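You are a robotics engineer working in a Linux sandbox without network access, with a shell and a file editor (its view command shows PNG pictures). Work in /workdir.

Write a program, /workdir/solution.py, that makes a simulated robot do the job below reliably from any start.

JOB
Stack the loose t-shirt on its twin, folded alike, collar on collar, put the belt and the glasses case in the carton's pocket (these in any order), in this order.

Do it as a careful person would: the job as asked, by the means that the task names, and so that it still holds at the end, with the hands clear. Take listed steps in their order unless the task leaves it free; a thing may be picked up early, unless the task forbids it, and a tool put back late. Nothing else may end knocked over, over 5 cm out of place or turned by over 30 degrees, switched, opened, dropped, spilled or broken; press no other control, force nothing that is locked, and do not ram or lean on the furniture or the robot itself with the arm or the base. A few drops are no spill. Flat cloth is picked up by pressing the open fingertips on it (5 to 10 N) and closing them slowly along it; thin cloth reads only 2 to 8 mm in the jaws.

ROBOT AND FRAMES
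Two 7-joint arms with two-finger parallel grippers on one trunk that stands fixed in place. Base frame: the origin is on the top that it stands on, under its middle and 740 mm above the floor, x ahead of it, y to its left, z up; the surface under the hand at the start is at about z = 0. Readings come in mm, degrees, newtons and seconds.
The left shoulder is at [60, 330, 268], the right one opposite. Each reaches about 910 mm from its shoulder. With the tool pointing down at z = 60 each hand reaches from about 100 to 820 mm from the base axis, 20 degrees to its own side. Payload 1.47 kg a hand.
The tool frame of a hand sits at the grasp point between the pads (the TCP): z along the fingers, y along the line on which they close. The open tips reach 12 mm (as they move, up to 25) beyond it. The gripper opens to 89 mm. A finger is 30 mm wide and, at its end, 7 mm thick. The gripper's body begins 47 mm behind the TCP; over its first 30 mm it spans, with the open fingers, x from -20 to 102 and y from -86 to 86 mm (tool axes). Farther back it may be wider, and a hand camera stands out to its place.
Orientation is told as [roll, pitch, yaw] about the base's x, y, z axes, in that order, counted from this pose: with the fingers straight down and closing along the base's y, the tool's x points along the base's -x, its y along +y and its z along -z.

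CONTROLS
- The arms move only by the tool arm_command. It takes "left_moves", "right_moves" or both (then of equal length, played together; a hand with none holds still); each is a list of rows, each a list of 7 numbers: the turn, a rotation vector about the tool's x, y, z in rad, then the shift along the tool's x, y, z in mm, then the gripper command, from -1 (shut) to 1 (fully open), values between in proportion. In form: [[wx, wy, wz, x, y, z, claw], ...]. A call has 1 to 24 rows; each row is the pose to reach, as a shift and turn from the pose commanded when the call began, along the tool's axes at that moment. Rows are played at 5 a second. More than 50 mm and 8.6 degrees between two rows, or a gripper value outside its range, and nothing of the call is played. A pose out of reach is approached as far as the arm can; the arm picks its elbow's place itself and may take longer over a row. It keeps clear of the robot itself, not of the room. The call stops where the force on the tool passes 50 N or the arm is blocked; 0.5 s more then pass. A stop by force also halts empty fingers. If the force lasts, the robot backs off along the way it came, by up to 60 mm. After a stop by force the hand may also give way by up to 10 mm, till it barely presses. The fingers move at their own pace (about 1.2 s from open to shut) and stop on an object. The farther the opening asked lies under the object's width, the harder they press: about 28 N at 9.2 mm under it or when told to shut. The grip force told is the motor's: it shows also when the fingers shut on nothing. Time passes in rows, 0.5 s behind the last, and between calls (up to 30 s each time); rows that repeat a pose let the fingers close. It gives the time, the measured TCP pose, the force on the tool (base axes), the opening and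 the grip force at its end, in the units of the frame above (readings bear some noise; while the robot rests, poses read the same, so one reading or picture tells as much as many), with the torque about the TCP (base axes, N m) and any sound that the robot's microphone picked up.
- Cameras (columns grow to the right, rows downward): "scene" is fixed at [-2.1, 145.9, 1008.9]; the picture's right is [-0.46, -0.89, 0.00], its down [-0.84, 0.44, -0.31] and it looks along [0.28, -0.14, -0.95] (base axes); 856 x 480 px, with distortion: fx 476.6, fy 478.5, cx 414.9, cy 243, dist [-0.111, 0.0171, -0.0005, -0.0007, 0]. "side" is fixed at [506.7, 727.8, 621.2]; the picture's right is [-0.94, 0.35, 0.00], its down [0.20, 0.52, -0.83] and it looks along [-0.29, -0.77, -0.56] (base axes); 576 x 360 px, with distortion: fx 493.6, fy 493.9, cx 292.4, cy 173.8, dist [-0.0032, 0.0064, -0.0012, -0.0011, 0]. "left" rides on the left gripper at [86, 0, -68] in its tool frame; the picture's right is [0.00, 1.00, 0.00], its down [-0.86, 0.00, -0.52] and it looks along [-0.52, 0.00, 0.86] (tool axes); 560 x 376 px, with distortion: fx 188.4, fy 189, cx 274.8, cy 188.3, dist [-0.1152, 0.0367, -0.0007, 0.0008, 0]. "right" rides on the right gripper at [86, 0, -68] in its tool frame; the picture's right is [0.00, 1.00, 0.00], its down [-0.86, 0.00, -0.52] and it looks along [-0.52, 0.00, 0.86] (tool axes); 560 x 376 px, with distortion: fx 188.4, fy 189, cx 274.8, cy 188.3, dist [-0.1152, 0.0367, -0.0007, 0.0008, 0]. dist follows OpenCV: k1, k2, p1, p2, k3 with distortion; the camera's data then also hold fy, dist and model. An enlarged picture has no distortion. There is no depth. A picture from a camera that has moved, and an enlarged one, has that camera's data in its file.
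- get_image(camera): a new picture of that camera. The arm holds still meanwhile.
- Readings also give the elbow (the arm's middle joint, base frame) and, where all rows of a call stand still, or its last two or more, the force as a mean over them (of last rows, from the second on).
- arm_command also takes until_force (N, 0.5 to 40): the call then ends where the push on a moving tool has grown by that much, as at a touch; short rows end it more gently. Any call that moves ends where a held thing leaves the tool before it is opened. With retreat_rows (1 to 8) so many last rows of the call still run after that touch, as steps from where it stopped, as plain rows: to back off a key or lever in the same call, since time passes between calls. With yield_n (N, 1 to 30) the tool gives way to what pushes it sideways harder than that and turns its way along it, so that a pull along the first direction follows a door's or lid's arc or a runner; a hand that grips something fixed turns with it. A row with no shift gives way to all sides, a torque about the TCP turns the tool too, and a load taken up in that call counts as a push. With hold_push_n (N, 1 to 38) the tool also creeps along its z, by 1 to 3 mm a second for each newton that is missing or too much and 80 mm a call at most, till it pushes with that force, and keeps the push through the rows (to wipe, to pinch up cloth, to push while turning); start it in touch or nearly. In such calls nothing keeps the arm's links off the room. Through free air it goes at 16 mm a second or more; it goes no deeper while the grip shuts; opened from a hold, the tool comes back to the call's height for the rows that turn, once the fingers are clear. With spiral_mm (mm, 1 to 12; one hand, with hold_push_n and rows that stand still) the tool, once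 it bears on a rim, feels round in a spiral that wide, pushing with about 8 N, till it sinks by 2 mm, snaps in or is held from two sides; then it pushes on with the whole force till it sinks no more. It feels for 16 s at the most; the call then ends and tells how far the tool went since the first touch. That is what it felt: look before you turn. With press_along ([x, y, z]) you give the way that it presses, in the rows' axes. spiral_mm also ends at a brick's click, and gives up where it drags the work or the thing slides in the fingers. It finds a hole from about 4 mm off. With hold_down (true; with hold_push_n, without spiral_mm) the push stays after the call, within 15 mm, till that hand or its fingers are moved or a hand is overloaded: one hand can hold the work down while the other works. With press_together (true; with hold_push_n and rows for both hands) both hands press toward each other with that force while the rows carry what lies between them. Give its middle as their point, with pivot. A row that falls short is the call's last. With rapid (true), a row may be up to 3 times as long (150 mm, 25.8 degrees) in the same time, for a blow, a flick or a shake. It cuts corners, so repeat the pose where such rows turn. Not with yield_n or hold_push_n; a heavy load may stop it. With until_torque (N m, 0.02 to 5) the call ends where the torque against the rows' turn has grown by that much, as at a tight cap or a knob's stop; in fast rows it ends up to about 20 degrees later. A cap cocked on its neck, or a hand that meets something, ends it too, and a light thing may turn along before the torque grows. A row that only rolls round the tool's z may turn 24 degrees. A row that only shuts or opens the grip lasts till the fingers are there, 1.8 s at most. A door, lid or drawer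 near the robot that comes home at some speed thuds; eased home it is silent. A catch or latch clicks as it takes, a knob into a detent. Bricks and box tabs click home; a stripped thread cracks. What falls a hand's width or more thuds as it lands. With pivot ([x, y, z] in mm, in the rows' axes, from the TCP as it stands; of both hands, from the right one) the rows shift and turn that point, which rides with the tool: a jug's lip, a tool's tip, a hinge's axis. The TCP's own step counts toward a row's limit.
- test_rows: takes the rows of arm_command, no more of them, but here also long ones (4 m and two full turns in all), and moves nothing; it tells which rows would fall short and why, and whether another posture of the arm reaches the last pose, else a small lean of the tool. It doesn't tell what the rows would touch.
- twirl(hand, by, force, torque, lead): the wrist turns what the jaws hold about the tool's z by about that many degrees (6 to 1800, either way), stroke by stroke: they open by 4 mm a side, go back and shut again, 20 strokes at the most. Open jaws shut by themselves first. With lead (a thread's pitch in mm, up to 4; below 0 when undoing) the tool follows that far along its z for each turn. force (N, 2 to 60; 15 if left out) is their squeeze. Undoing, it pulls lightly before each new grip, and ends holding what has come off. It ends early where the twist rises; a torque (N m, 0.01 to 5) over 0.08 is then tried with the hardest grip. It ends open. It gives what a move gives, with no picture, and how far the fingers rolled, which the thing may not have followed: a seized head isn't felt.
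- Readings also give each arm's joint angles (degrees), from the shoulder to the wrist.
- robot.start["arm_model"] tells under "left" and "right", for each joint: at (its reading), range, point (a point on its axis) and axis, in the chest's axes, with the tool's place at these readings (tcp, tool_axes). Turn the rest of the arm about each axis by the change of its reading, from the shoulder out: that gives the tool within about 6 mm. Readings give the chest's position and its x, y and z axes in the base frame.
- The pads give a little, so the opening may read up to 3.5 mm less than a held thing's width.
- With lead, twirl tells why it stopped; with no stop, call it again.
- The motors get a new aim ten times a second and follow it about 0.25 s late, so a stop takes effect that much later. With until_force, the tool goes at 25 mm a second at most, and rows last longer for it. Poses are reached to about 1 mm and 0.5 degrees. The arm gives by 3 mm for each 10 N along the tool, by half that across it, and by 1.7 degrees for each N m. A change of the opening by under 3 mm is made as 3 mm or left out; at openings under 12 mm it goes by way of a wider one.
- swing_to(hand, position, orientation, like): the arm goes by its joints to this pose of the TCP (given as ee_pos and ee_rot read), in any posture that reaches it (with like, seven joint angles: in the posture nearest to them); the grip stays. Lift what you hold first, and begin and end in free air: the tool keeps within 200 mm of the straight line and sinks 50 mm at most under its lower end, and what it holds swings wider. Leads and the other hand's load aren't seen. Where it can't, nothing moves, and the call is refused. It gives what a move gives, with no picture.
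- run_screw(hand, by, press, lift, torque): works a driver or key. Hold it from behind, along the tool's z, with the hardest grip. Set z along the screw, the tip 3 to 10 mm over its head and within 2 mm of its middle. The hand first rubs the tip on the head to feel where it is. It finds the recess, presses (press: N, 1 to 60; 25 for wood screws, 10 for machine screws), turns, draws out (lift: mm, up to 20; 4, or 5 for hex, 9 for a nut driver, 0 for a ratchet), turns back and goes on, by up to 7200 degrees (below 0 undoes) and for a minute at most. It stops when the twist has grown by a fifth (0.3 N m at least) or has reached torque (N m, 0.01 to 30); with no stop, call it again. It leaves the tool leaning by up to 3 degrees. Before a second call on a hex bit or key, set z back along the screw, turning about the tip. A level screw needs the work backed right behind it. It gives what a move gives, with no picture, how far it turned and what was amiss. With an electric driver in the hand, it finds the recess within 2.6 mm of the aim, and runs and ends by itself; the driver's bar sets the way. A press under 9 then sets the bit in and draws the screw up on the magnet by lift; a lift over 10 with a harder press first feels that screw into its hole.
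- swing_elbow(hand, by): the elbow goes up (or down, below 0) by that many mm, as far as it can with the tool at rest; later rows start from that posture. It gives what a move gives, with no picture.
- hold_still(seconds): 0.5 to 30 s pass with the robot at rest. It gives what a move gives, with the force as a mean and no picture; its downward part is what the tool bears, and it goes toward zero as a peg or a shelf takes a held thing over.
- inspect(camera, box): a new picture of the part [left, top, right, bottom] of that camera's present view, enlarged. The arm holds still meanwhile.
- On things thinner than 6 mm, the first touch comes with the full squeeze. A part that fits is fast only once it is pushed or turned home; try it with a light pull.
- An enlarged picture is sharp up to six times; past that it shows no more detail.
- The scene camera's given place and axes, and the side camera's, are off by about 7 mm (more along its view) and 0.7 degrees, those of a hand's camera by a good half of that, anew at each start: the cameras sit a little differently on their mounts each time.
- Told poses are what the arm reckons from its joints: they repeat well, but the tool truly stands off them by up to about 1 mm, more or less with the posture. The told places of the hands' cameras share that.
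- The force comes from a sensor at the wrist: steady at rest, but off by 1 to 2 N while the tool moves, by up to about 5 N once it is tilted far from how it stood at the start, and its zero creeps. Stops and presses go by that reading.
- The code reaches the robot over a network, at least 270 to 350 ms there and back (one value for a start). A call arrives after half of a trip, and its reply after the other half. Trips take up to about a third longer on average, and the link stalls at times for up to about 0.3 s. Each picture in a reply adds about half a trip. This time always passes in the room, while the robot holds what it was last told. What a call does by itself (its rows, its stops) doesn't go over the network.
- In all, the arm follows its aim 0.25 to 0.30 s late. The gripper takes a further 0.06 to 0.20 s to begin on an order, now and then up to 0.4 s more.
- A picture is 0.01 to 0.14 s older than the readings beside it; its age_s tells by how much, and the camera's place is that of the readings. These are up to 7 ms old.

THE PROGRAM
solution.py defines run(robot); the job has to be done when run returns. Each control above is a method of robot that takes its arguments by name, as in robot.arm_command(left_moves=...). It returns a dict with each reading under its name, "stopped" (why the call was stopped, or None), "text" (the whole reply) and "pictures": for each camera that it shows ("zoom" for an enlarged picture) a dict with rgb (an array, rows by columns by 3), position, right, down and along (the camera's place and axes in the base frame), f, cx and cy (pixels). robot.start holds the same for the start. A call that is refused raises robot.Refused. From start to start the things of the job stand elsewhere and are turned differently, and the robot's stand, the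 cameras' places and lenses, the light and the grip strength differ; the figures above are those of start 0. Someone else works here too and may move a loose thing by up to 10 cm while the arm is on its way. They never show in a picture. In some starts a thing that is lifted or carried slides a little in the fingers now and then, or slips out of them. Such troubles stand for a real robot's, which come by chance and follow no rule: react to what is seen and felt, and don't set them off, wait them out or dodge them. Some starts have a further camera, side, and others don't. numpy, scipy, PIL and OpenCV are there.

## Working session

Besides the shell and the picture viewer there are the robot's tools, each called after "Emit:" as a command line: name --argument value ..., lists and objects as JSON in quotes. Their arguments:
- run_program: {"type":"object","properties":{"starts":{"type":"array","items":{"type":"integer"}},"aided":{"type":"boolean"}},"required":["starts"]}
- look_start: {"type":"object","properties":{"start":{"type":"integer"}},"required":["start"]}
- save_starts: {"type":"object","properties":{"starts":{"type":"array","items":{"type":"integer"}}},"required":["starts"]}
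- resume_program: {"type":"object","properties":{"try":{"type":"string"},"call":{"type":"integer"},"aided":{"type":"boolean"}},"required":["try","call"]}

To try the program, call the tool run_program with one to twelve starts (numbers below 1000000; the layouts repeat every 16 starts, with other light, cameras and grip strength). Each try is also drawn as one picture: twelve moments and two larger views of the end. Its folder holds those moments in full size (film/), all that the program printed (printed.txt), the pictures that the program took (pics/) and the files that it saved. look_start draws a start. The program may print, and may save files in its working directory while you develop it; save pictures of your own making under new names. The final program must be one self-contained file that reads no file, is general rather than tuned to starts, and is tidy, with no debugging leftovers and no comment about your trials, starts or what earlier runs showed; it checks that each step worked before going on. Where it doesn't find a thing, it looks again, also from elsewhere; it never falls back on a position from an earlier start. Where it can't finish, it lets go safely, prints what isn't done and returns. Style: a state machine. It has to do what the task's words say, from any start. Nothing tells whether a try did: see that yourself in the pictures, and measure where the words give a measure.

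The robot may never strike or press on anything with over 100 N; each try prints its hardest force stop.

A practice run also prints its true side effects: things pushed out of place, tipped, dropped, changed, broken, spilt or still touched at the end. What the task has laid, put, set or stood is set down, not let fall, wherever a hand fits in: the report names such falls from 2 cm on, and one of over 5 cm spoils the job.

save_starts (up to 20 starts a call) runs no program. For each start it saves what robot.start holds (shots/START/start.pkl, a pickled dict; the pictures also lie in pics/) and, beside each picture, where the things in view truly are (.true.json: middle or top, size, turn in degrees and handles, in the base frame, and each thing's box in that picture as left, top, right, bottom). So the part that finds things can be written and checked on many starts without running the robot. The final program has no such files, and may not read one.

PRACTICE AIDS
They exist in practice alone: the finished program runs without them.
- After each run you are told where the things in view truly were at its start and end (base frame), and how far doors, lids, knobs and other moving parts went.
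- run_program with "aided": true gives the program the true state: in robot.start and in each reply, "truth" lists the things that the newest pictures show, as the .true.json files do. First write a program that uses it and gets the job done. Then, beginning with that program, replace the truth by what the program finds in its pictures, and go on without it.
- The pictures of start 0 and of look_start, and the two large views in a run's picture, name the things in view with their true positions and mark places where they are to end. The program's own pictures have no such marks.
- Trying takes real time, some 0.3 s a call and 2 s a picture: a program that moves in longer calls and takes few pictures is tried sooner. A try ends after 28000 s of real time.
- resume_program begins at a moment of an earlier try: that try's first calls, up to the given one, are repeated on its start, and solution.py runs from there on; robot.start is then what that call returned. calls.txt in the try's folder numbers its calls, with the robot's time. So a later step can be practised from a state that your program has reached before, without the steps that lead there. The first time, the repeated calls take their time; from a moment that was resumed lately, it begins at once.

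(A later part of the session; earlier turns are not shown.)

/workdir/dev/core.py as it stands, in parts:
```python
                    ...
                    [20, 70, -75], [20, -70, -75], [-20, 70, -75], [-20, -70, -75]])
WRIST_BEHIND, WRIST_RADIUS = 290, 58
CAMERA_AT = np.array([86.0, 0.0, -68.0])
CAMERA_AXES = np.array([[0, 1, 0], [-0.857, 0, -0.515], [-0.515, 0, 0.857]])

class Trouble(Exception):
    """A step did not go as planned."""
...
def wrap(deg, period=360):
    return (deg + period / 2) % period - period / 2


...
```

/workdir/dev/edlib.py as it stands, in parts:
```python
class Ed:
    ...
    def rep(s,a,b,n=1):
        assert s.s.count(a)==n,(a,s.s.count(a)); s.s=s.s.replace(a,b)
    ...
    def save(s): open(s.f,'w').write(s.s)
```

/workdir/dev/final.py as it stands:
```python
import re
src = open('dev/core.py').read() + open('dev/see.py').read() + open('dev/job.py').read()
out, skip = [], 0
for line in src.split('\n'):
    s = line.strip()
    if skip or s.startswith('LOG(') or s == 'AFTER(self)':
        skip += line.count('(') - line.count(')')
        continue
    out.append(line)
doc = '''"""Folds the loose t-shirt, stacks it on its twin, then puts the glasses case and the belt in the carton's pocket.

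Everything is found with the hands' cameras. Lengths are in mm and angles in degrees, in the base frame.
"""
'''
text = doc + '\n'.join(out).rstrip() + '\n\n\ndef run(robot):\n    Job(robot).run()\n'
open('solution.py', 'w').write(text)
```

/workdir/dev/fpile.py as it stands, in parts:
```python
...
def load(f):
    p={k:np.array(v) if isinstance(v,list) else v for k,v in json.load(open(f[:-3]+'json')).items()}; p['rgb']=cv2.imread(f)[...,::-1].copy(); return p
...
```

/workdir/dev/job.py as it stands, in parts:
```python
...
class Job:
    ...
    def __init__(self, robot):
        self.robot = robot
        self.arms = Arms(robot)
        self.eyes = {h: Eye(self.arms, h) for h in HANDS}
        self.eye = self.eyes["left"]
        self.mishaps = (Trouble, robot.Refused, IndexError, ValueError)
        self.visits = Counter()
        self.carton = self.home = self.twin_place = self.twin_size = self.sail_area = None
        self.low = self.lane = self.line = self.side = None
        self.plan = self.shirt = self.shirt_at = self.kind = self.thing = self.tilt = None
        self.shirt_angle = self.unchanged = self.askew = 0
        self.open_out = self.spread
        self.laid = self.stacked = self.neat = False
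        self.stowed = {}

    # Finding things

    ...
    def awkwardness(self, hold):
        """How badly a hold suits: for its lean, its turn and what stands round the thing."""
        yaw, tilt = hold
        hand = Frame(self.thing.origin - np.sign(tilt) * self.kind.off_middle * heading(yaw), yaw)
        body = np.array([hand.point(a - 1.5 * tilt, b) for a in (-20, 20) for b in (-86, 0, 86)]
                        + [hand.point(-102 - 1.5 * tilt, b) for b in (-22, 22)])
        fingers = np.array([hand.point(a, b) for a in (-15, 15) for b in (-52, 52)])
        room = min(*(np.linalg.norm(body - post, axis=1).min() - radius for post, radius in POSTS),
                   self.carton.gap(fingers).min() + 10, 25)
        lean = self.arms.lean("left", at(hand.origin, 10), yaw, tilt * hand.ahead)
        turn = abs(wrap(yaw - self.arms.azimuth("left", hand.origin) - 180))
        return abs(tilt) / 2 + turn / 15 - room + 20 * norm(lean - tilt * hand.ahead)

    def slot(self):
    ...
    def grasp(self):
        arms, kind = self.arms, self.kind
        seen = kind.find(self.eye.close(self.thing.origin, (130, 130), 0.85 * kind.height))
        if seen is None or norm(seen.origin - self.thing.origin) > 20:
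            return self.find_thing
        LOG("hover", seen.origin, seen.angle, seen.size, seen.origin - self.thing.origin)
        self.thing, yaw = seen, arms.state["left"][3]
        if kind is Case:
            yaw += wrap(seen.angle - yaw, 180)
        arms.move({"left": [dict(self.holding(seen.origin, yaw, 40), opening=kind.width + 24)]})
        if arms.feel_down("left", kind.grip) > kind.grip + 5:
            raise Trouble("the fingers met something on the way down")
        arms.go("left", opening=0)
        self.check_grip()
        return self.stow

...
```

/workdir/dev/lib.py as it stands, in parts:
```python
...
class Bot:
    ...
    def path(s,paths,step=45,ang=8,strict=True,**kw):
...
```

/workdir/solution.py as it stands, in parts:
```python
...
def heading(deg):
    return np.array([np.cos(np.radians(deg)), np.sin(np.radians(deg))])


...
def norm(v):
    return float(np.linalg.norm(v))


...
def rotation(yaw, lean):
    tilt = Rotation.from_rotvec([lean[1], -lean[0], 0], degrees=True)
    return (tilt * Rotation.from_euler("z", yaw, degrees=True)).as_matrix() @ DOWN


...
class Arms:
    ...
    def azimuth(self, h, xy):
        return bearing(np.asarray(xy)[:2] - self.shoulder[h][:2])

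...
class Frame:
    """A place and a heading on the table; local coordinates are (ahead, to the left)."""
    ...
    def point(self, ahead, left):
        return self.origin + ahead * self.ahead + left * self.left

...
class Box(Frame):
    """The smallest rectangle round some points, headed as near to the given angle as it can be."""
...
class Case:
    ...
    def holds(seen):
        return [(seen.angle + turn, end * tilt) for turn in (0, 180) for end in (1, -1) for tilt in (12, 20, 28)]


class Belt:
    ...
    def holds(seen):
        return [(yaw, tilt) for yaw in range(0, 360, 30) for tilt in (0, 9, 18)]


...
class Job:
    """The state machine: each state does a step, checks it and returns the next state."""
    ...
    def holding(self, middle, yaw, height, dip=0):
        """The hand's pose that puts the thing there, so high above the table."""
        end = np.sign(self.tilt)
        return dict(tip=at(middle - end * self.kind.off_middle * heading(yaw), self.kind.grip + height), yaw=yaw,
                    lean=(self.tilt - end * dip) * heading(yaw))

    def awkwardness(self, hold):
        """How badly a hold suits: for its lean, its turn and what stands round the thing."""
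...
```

Emit:
resume_program --try "035_start1020" --call 142

```text
start 1020: the program ran to its end; ended at 407 s after 52 calls; force stops 0; side effects: none; picture: runs/037_start1020/film.png
truly, at the start (base frame, mm): yellow t-shirt middle [532.0, -78.0, 30.0], its own corners (two of the hem, then the upper outer ends) [[502.0, -101.0, 8.0], [529.0, -97.0, 1.0], [607.0, -148.0, 1.0], [482.0, 14.0, 1.0]], the middle of its top edge [568.0, -43.0, 1.0], 21% lying open; belt middle [89.0, 180.0, 13.0], turned -5.0 degrees; carton's pocket top [514.0, 114.0, 4.0], turned -90.0 degrees; glasses case middle [231.0, 212.0, 18.0], turned 170.0 degrees; folded yellow t-shirt middle [511.0, 276.0, 14.0], turned -90.0 degrees; scrap tray middle [378.0, 517.0, 20.0], turned -90.0 degrees; returns carton middle [514.0, 233.0, 23.0], turned -90.0 degrees; blue roller middle [398.0, 654.0, 40.0], turned -90.0 degrees; blue roller middle [398.0, 706.0, 40.0], turned -90.0 degrees; blue roller middle [398.0, 758.0, 40.0], turned -90.0 degrees; thumb nut middle [485.0, 785.0, 70.0], turned -90.0 degrees
truly, at the end (base frame, mm): yellow t-shirt middle [505.0, 277.0, 37.0], its own corners (two of the hem, then the upper outer ends) [[588.0, 288.0, 38.0], [580.0, 242.0, 35.0], [527.0, 246.0, 42.0], [542.0, 326.0, 40.0]], the middle of its top edge [622.0, 281.0, 26.0], 28% lying open; belt middle [89.0, 180.0, 13.0], turned -5.0 degrees; carton's pocket top [514.0, 114.0, 4.0], turned -90.0 degrees; glasses case middle [573.0, 114.0, 22.0], turned -90.0 degrees; little bottle middle [324.0, -497.0, 39.0], turned -45.0 degrees; little bottle middle [456.0, -501.0, 39.0], turned -120.0 degrees; soap middle [390.0, -525.0, 28.0], turned -82.0 degrees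; nail brush middle [324.0, -565.0, 35.0], turned -96.0 degrees; little bottle middle [456.0, -565.0, 39.0], turned -95.0 degrees; soap middle [390.0, -605.0, 28.0], turned -96.0 degrees; little bottle middle [456.0, -629.0, 39.0], turned -70.0 degrees; gift box middle [338.0, -565.0, 17.0], turned 0.0 degrees; returns carton middle [514.0, 233.0, 23.0], turned -90.0 degrees; folded yellow t-shirt middle [512.0, 276.0, 14.0], turned -90.0 degrees; scrap tray middle [378.0, 517.0, 20.0], turned -90.0 degrees
[ 90.00590815 182.11067953 104.80794192  90.11574036  -0.21653242
   8.99959911  88.4       ] [57.1, -63.7, 26.0, 174.0, 20.4, 77.0, -28.7]
(90, 9) -18.0
(120, 18) -14.5
(120, 9) -14.4
(90, 18) -13.7
(150, 18) -11.8
(60, 18) -11.3
(60, 9) 21.3
(150, 9) 39.8
(30, 18) 51.2
(180, 18) 107.5
(30, 9) 107.7
(180, 9) 137.8
(90, 0) 150.7
(120, 0) 151.3
0 every row is in reach
9 every row is in reach
18 every row is in reach
90 9 True True 45 [65.0, -50.9, 25.0, 180.9, 20.8, 58.1, -22.8] [-0.1, -8.8, 90.0] ["left hand out of reach, approached as far as the arm can: row 1 (row 1: the arm would meet the robot's body; short by 7.0 mm and 0.0 degrees)"]
120 18 True True 6 [39.7, -26.8, 42.7, 174.0, 30.8, 49.4, -8.7] [0.0, -18.2, 119.8] []
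120 9 True True 39 [60.3, -48.2, 24.0, 180.9, 24.0, 56.7, -0.1] [-0.2, -9.3, 119.9] ["left hand out of reach, approached as far as the arm can: row 2 (row 2: the arm would meet the robot's body; short by 9.0 mm and 0.0 degrees)"]
90 18 True True 6 [49.2, -26.4, 42.2, 174.3, 22.2, 46.8, -22.7] [0.0, -18.1, 90.0] []
150 18 True True 5 [41.1, -28.1, 32.5, 177.1, 35.9, 48.3, 9.4] [0.2, -18.1, 150.0] []
60 18 True True 5 [66.2, -27.6, 33.2, 177.8, 10.4, 42.8, -34.5] [0.0, -17.9, 60.0] []
60 9 True True 5 [112.0, -39.0, -42.4, 181.0, -43.1, 48.8, -7.2] [1.5, -10.5, 59.7] []
```

```bash
cd /workdir && cp dev/final_035.py solution.py && ls shots | head -40 && ls shots/12 shots/12/pics && python3 -c "
import json;d=json.load(open('shots/12/pics/000_scene.true.json'));print(json.dumps(d)[:1500])"; grep -n "inner" dev/*.py | grep -v "_0[0-9][0-9]" | head -20
```

```text
0
1
10
11
12
13
14
15
2
3
4
5
6
7
8
9
shots/12:
pics
start.pkl

shots/12/pics:
000_left.json
000_left.png
000_left.true.json
000_right.json
000_right.png
000_right.true.json
000_scene.json
000_scene.png
000_scene.true.json
000_side.json
000_side.png
000_side.true.json
{"time_s": 0.0, "things": [{"name": "yellow t-shirt", "centre": [532.0, -78.0, 30.0], "corners": [[448.0, -115.0, 33.0], [624.0, -164.0, 2.0], [602.0, -1.0, 6.0], [435.0, -11.0, 5.0]], "top_z": 101.0, "own_corners": [[502.0, -101.0, 8.0], [529.0, -97.0, 1.0], [607.0, -149.0, 1.0], [482.0, 13.0, 1.0]], "lies_open": 0.21, "neck": [568.0, -44.0, 1.0], "box": [411, 94, 479, 161]}, {"name": "belt", "centre": [89.0, 180.0, 13.0], "size": [55.0, 55.0, 25.0], "yaw": -5.0, "tilt": 0, "foot_top_z": [0.0, 25.0], "box": [353, 292, 377, 316]}, {"name": "carton's pocket", "top": [514.0, 114.0, 4.0], "size": [78.0, 272.0], "yaw": -90.0}, {"name": "glasses case", "centre":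 [231.0, 212.0, 18.0], "size": [50.0, 125.0, 36.0], "yaw": 170.0, "tilt": 0, "foot_top_z": [0.0, 36.0], "box": [319, 233, 372, 258]}, {"name": "folded yellow t-shirt", "centre": [511.0, 276.0, 14.0], "size": [189.0, 229.0, 21.0], "yaw": -90.0, "tilt": 0, "foot_top_z": [4.0, 25.0], "box": [276, 100, 349, 185]}, {"name": "returns carton", "centre": [514.0, 233.0, 23.0], "size": [324.0, 281.0, 45.0], "yaw": -90.0, "tilt": 0, "foot_top_z": [0.0, 45.0], "box": [264, 76, 398, 199]}, {"name": "scrap tray", "centre": [378.0, 517.0, 20.0], "size": [140.0, 225.0, 40.0], "yaw": -90.0, "tilt": 0, "foot_top_z": [0.0, 40.0], "box": [188, 154, 251, 250]}]}
dev/core.py:65:        self.inner, self.wall = 165.0, np.inf
dev/core.py:105:        miss = np.maximum(span - 628, 0) + np.maximum(self.inner - flat, 0)
dev/job.py:595:        self.arms.inner = 118
dev/see.py:86:        inner = cv2.erode(self.seen.astype(np.uint8), disc(9), borderValue=0)
dev/see.py:87:        return bool(inner[self.pixels(outline)].all())
```

```bash
cd /workdir && cat > dev/holds.py <<'EOF'
import sys, json, pickle, glob, numpy as np
sys.path.insert(0,'/workdir')
import solution as S
class R:
    Refused=KeyError
for n in range(16):
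    r=R(); r.start=pickle.load(open(f'shots/{n}/start.pkl','rb'))
    T={}
    for f in glob.glob(f'shots/{n}/pics/*.true.json'):
        for t in json.load(open(f))['things']: T[t['name']]=t
    job=S.Job(r); c=T['returns carton']
    fr=S.Frame(c['centre'][:2], c['yaw']+90)
    job.carton=S.Box(np.array([fr.point(a*140.5,b*162) for a in(-1,1) for b in(-1,1)]))
    for kind in (S.Case,S.Belt):
        t=T.get(kind.name)
        if not t: print(n,kind.name,'unseen'); continue
        job.kind=kind; job.thing=S.Frame(t['centre'][:2], t['yaw']+90)
        out=[]
        for inner in (118,140):
            job.arms.inner=inner
            hs=sorted(kind.holds(job.thing),key=job.awkwardness)[:3]
            o=[]
            for yaw,tilt in hs:
                job.tilt=tilt
                p=job.holding(job.thing.origin,yaw,0)
                lean=job.arms.lean('left',p['tip'],yaw,p['lean'])
                z=S.rotation(yaw,lean)[:,2]
                outward=S.heading(job.arms.azimuth('left',p['tip'])); tt=np.radians(lean@outward); aside=S.norm(lean-(lean@outward)*outward)
                L=272*np.cos(np.radians(aside)); flat=S.norm(p['tip'][:2]-[60,330])-L*np.sin(tt)-76*np.cos(tt)
                span=np.hypot(np.hypot(flat,272*np.sin(np.radians(aside))),p['tip'][2]+L*np.cos(tt)-76*np.sin(tt)-268)
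                o.append(f"({yaw%360:.0f},{tilt}) a{job.awkwardness((yaw,tilt)):.0f} s{span:.0f}")
            out.append(' '.join(o))
        print(n,kind.name[:4],t['centre'][:2],'r=%.0f'%S.norm(np.array(t['centre'][:2])-[60,330]),'|',' | '.join(out))
EOF
python3 dev/holds.py
```

```text
0 glas [225.0, 121.0] r=266 | (107,12) a-16 s280 (107,20) a-12 s318 (107,28) a-10 s354 | (107,12) a-16 s280 (107,20) a-12 s318 (107,28) a-10 s354
0 belt [129.0, 42.0] r=296 | (150,0) a-22 s220 (60,0) a-21 s220 (180,0) a-20 s220 | (150,0) a-22 s220 (60,0) a-21 s220 (180,0) a-20 s220Traceback (most recent call last):
  File "/workdir/dev/holds.py", line 11, in <module>
    job=S.Job(r); c=T['returns carton']
                    ~^^^^^^^^^^^^^^^^^^
KeyError: 'returns carton'
```

```bash
cd /workdir && for n in 1 2 3; do python3 -c "
import json,glob
print(sorted({t['name'] for f in glob.glob('shots/$n/pics/*.true.json') for t in json.load(open(f))['things']}))"; done
```

```text
['belt', 'blue roller', "carton's pocket", 'glasses case', 'guide bar', 'scrap tray', 'thumb nut', 'yellow t-shirt']
['belt', 'blue roller', "carton's pocket", 'folded yellow t-shirt', 'glasses case', 'guide bar', 'leaflet', 'returns carton', 'scrap tray', 'thumb nut', 'track frame', 'yellow t-shirt']
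['belt', "carton's pocket", 'folded yellow t-shirt', 'glasses case', 'returns carton', 'scrap tray', 'yellow t-shirt']
```

```bash
cd /workdir && python3 - <<'EOF'
s=open('dev/holds.py').read()
s=s.replace("c=T['returns carton']","p=T[\"carton's pocket\"]; pf=S.Frame(p['top'][:2],p['yaw']+90); c=T.get('returns carton',dict(centre=pf.point(0,119),yaw=p['yaw']))")
open('dev/holds.py','w').write(s)
EOF
python3 dev/holds.py
```

```text
0 glas [225.0, 121.0] r=266 | (107,12) a-16 s280 (107,20) a-12 s318 (107,28) a-10 s354 | (107,12) a-16 s280 (107,20) a-12 s318 (107,28) a-10 s354
0 belt [129.0, 42.0] r=296 | (150,0) a-22 s220 (60,0) a-21 s220 (180,0) a-20 s220 | (150,0) a-22 s220 (60,0) a-21 s220 (180,0) a-20 s220
1 glas [210.0, 522.0] r=244 | (292,12) a-14 s227 (292,-12) a-13 s142 (112,12) a-10 s142 | (292,12) a-14 s227 (292,20) a-10 s255 (112,-12) a-9 s227
1 belt [192.0, 356.0] r=135 | (210,18) a-14 s145 (180,18) a-13 s147 (150,18) a-12 s136 | (210,18) a-14 s145 (180,18) a-13 s147 (150,18) a61 s152
2 glas [176.0, 239.0] r=147 | (67,20) a-9 s152 (247,-20) a-6 s152 (67,28) a-5 s181 | (67,28) a-5 s181 (247,-28) a-1 s181 (67,20) a51 s164
2 belt [243.0, 125.0] r=275 | (180,0) a-22 s199 (150,0) a-19 s199 (180,9) a-17 s230 | (180,0) a-22 s199 (150,0) a-19 s199 (180,9) a-17 s230
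3 glas [80.0, 150.0] r=181 | (239,-12) a-9 s188 (239,-20) a-4 s223 (239,-28) a1 s257 | (239,-12) a-9 s188 (239,-20) a-4 s223 (239,-28) a1 s257
3 belt [217.0, 68.0] r=305 | (120,0) a-25 s230 (150,0) a-23 s230 (90,0) a-23 s230 | (120,0) a-25 s230 (150,0) a-23 s230 (90,0) a-23 s230
4 glas [231.0, 173.0] r=232 | (89,12) a-14 s227 (89,20) a-12 s260 (269,-12) a-8 s227 | (89,12) a-14 s227 (89,20) a-12 s260 (269,-12) a-8 s227
4 belt [139.0, 177.0] r=172 | (120,9) a-20 s141 (90,9) a-19 s137 (150,9) a-17 s135 | (120,18) a-15 s185 (120,9) a-15 s142 (90,18) a-14 s178
5 glas [173.0, 235.0] r=148 | (132,12) a-17 s167 (132,20) a-12 s205 (132,28) a-9 s243 | (132,12) a-17 s167 (132,20) a-12 s205 (132,28) a-9 s243
5 belt [227.0, 73.0] r=306 | (150,0) a-23 s231 (180,0) a-21 s231 (60,0) a-21 s231 | (150,0) a-23 s231 (180,0) a-21 s231 (60,0) a-21 s231
6 glas [186.0, 244.0] r=153 | (59,28) a4 s171 (239,-28) a6 s171 (59,20) a39 s149 | (59,28) a104 s187 (239,-28) a106 s187 (59,20) a134 s168
6 belt [187.0, 109.0] r=255 | (120,0) a-25 s179 (90,0) a-23 s179 (150,0) a-23 s179 | (120,0) a-25 s179 (90,0) a-23 s179 (150,0) a-23 s179
7 glas [225.0, 294.0] r=169 | (254,20) a-10 s152 (74,-20) a-8 s152 (254,28) a-4 s179 | (254,28) a42 s187 (74,-28) a44 s187 (254,20) a70 s168
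7 belt [176.0, 89.0] r=267 | (120,0) a-25 s192 (90,0) a-23 s192 (150,0) a-23 s192 | (120,0) a-25 s192 (90,0) a-23 s192 (150,0) a-23 s192
8 glas [180.0, 440.0] r=163 | (171,12) a-16 s159 (171,20) a-10 s192 (351,-12) a-10 s159 | (171,12) a-16 s159 (171,20) a-10 s192 (351,-12) a-10 s159
8 belt [141.0, 600.0] r=282 | (240,0) a-24 s206 (270,0) a-24 s206 (210,0) a-22 s206 | (240,0) a-24 s206 (270,0) a-24 s206 (210,0) a-22 s206
9 glas [60.0, 162.0] r=168 | (119,12) a-6 s180 (299,-12) a2 s180 (119,20) a4 s217 | (119,12) a-6 s180 (299,-12) a2 s180 (119,20) a4 s217
9 belt [193.0, 66.0] r=296 | (120,0) a-25 s220 (90,0) a-23 s220 (150,0) a-23 s220 | (120,0) a-25 s220 (90,0) a-23 s220 (150,0) a-23 s220
10 glas [89.0, 174.0] r=159 | (106,12) a-18 s178 (106,20) a-13 s217 (286,-12) a-7 s178 | (106,12) a-18 s178 (106,20) a-13 s217 (286,-12) a-7 s178
10 belt [158.0, 17.0] r=328 | (120,0) a-24 s252 (90,0) a-24 s252 (150,0) a-22 s252 | (120,0) a-24 s252 (90,0) a-24 s252 (150,0) a-22 s252
11 glas [78.0, 536.0] r=207 | (288,12) a-17 s221 (288,20) a-12 s258 (288,28) a-8 s294 | (288,12) a-17 s221 (288,20) a-12 s258 (288,28) a-8 s294
11 belt [178.0, 378.0] r=127 | (210,18) a-14 s140 (180,18) a-13 s137 (240,18) a-13 s131 | (210,18) a-7 s142 (180,18) a22 s146 (240,18) a72 s150
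12 glas [231.0, 212.0] r=208 | (80,12) a-15 s187 (260,-12) a-11 s187 (80,20) a-10 s214 | (80,12) a-15 s187 (260,-12) a-11 s187 (80,20) a-10 s214
12 belt [89.0, 180.0] r=153 | (90,9) a-18 s121 (120,18) a-14 s163 (120,9) a-14 s121 | (120,18) a-14 s163 (90,18) a-14 s165 (60,18) a-11 s152
13 glas [88.0, 187.0] r=146 | (164,12) a-13 s134 (164,20) a-10 s165 (344,-12) a-8 s134 | (164,20) a-10 s165 (164,28) a-7 s196 (344,-20) a-5 s165
13 belt [101.0, 72.0] r=261 | (180,0) a-20 s185 (210,0) a-18 s185 (240,0) a-16 s185 | (180,0) a-20 s185 (210,0) a-18 s185 (240,0) a-16 s185
14 glas [257.0, 268.0] r=207 | (228,12) a-15 s186 (48,-12) a-11 s186 (228,20) a-10 s213 | (228,12) a-15 s186 (48,-12) a-11 s186 (228,20) a-10 s213
14 belt [172.0, 134.0] r=226 | (120,0) a-25 s150 (90,0) a-23 s150 (150,0) a-23 s150 | (120,0) a-25 s150 (90,0) a-23 s150 (150,0) a-23 s150
15 glas [89.0, 192.0] r=141 | (90,12) a-17 s160 (90,20) a-14 s199 (90,28) a-6 s235 | (90,12) a-17 s160 (90,20) a-14 s199 (90,28) a-6 s235
15 belt [221.0, 90.0] r=289 | (120,0) a-25 s213 (150,0) a-23 s213 (90,0) a-23 s213 | (120,0) a-25 s213 (150,0) a-23 s213 (90,0) a-23 s213
```

```bash
cd /workdir && cp dev/core.py dev/core_035.py && cp dev/job.py dev/job_035.py && cat dev/edlib.py && python3 - <<'EOF'
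import sys; sys.path.insert(0,'dev')
from edlib import Ed
e=Ed('dev/core.py')
e.rep("miss = np.maximum(span - 628, 0) + np.maximum(self.inner - flat, 0)",
      "miss = np.abs(span - np.clip(span, *ARM_SPAN)) + np.maximum(self.inner - flat, 0)")
e.rep("WRIST_BEHIND, WRIST_RADIUS = 290, 58\n","WRIST_BEHIND, WRIST_RADIUS = 290, 58\nARM_SPAN = (136, 628)\n")
e.save()
e=Ed('dev/job.py')
e.rep("        self.stowed = {}\n\n    # Finding things","        self.stowed, self.blocked = {}, {Case: [], Belt: []}\n\n    # Finding things")
e.rep('''"""How badly a hold suits: for its lean, its turn and what stands round the thing."""''',
      '''"""How badly a hold suits: for its lean, its turn, what stands round the thing, and if it was blocked."""''')
e.rep('''        return abs(tilt) / 2 + turn / 15 - room + 20 * norm(lean - tilt * hand.ahead)
''','''        blocked = sum(abs(wrap(yaw - other[0])) < 45 and tilt == other[1] for other in self.blocked[self.kind])
        return abs(tilt) / 2 + turn / 15 - room + 20 * norm(lean - tilt * hand.ahead) + 30 * blocked
''')
e.rep('''            raise Trouble("the fingers met something on the way down")
''','''            self.blocked[kind].append((yaw, self.tilt))
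            raise Trouble("the hand did not get down to the %s" % kind.name)
''')
e.save()
EOF
python3 dev/final.py; python3 -c "import solution"; awk 'length>120' solution.py; diff solution.py dev/final_035.py; sed -i 's/for inner in (118,140)/for inner in (118,)/' dev/holds.py; python3 dev/holds.py
```

```text
class Ed:
    def __init__(s,f): s.f=f; s.s=open(f).read()
    def rep(s,a,b,n=1):
        assert s.s.count(a)==n,(a,s.s.count(a)); s.s=s.s.replace(a,b)
    def between(s,a,b,new):
        i=s.s.index(a); j=s.s.index(b,i); s.s=s.s[:i]+new+s.s[j:]
    def save(s): open(s.f,'w').write(s.s)
19d18
< ARM_SPAN = (136, 628)
110c109
<         miss = np.abs(span - np.clip(span, *ARM_SPAN)) + np.maximum(self.inner - flat, 0)
---
>         miss = np.maximum(span - 628, 0) + np.maximum(self.inner - flat, 0)
617c616
<         self.stowed, self.blocked = {}, {Case: [], Belt: []}
---
>         self.stowed = {}
1046c1045
<         """How badly a hold suits: for its lean, its turn, what stands round the thing, and if it was blocked."""
---
>         """How badly a hold suits: for its lean, its turn and what stands round the thing."""
1056,1057c1055
<         blocked = sum(abs(wrap(yaw - other[0])) < 45 and tilt == other[1] for other in self.blocked[self.kind])
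<         return abs(tilt) / 2 + turn / 15 - room + 20 * norm(lean - tilt * hand.ahead) + 30 * blocked
---
>         return abs(tilt) / 2 + turn / 15 - room + 20 * norm(lean - tilt * hand.ahead)
1102,1103c1100
<             self.blocked[kind].append((yaw, self.tilt))
<             raise Trouble("the hand did not get down to the %s" % kind.name)
---
>             raise Trouble("the fingers met something on the way down")
0 glas [225.0, 121.0] r=266 | (107,12) a-16 s280 (107,20) a-12 s318 (107,28) a-10 s354
0 belt [129.0, 42.0] r=296 | (150,0) a-22 s220 (60,0) a-21 s220 (180,0) a-20 s220
1 glas [210.0, 522.0] r=244 | (292,12) a-14 s227 (292,-12) a-13 s142 (112,12) a-10 s142
1 belt [192.0, 356.0] r=135 | (210,18) a-14 s145 (180,18) a-13 s147 (150,18) a-12 s137
2 glas [176.0, 239.0] r=147 | (67,20) a-9 s152 (247,-20) a-6 s152 (67,28) a-5 s181
2 belt [243.0, 125.0] r=275 | (180,0) a-22 s199 (150,0) a-19 s199 (180,9) a-17 s230
3 glas [80.0, 150.0] r=181 | (239,-12) a-9 s188 (239,-20) a-4 s223 (239,-28) a1 s257
3 belt [217.0, 68.0] r=305 | (120,0) a-25 s230 (150,0) a-23 s230 (90,0) a-23 s230
4 glas [231.0, 173.0] r=232 | (89,12) a-14 s227 (89,20) a-12 s260 (269,-12) a-8 s227
4 belt [139.0, 177.0] r=172 | (120,9) a-20 s141 (90,9) a-19 s137 (120,18) a-15 s185
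5 glas [173.0, 235.0] r=148 | (132,12) a-17 s167 (132,20) a-12 s205 (132,28) a-9 s243
5 belt [227.0, 73.0] r=306 | (150,0) a-23 s231 (180,0) a-21 s231 (60,0) a-21 s231
6 glas [186.0, 244.0] r=153 | (59,28) a4 s171 (239,-28) a6 s171 (59,20) a39 s149
6 belt [187.0, 109.0] r=255 | (120,0) a-25 s179 (90,0) a-23 s179 (150,0) a-23 s179
7 glas [225.0, 294.0] r=169 | (254,20) a-10 s152 (74,-20) a-8 s152 (254,28) a-4 s179
7 belt [176.0, 89.0] r=267 | (120,0) a-25 s192 (90,0) a-23 s192 (150,0) a-23 s192
8 glas [180.0, 440.0] r=163 | (171,12) a-16 s159 (171,20) a-10 s192 (351,-12) a-10 s159
8 belt [141.0, 600.0] r=282 | (240,0) a-24 s206 (270,0) a-24 s206 (210,0) a-22 s206
9 glas [60.0, 162.0] r=168 | (119,12) a-6 s180 (299,-12) a2 s180 (119,20) a4 s217
9 belt [193.0, 66.0] r=296 | (120,0) a-25 s220 (90,0) a-23 s220 (150,0) a-23 s220
10 glas [89.0, 174.0] r=159 | (106,12) a-18 s178 (106,20) a-13 s217 (286,-12) a-7 s178
10 belt [158.0, 17.0] r=328 | (120,0) a-24 s252 (90,0) a-24 s252 (150,0) a-22 s252
11 glas [78.0, 536.0] r=207 | (288,12) a-17 s221 (288,20) a-12 s258 (288,28) a-8 s294
11 belt [178.0, 378.0] r=127 | (210,18) a-14 s140 (180,18) a-13 s137 (240,18) a7 s137
12 glas [231.0, 212.0] r=208 | (80,12) a-15 s187 (260,-12) a-11 s187 (80,20) a-10 s214
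12 belt [89.0, 180.0] r=153 | (120,18) a-14 s163 (90,18) a-14 s165 (150,18) a-12 s147
13 glas [88.0, 187.0] r=146 | (164,20) a-10 s165 (164,28) a-7 s196 (344,-20) a-5 s165
13 belt [101.0, 72.0] r=261 | (180,0) a-20 s185 (210,0) a-18 s185 (240,0) a-16 s185
14 glas [257.0, 268.0] r=207 | (228,12) a-15 s186 (48,-12) a-11 s186 (228,20) a-10 s213
14 belt [172.0, 134.0] r=226 | (120,0) a-25 s150 (90,0) a-23 s150 (150,0) a-23 s150
15 glas [89.0, 192.0] r=141 | (90,12) a-17 s160 (90,20) a-14 s199 (90,28) a-6 s235
15 belt [221.0, 90.0] r=289 | (120,0) a-25 s213 (150,0) a-23 s213 (90,0) a-23 s213
```

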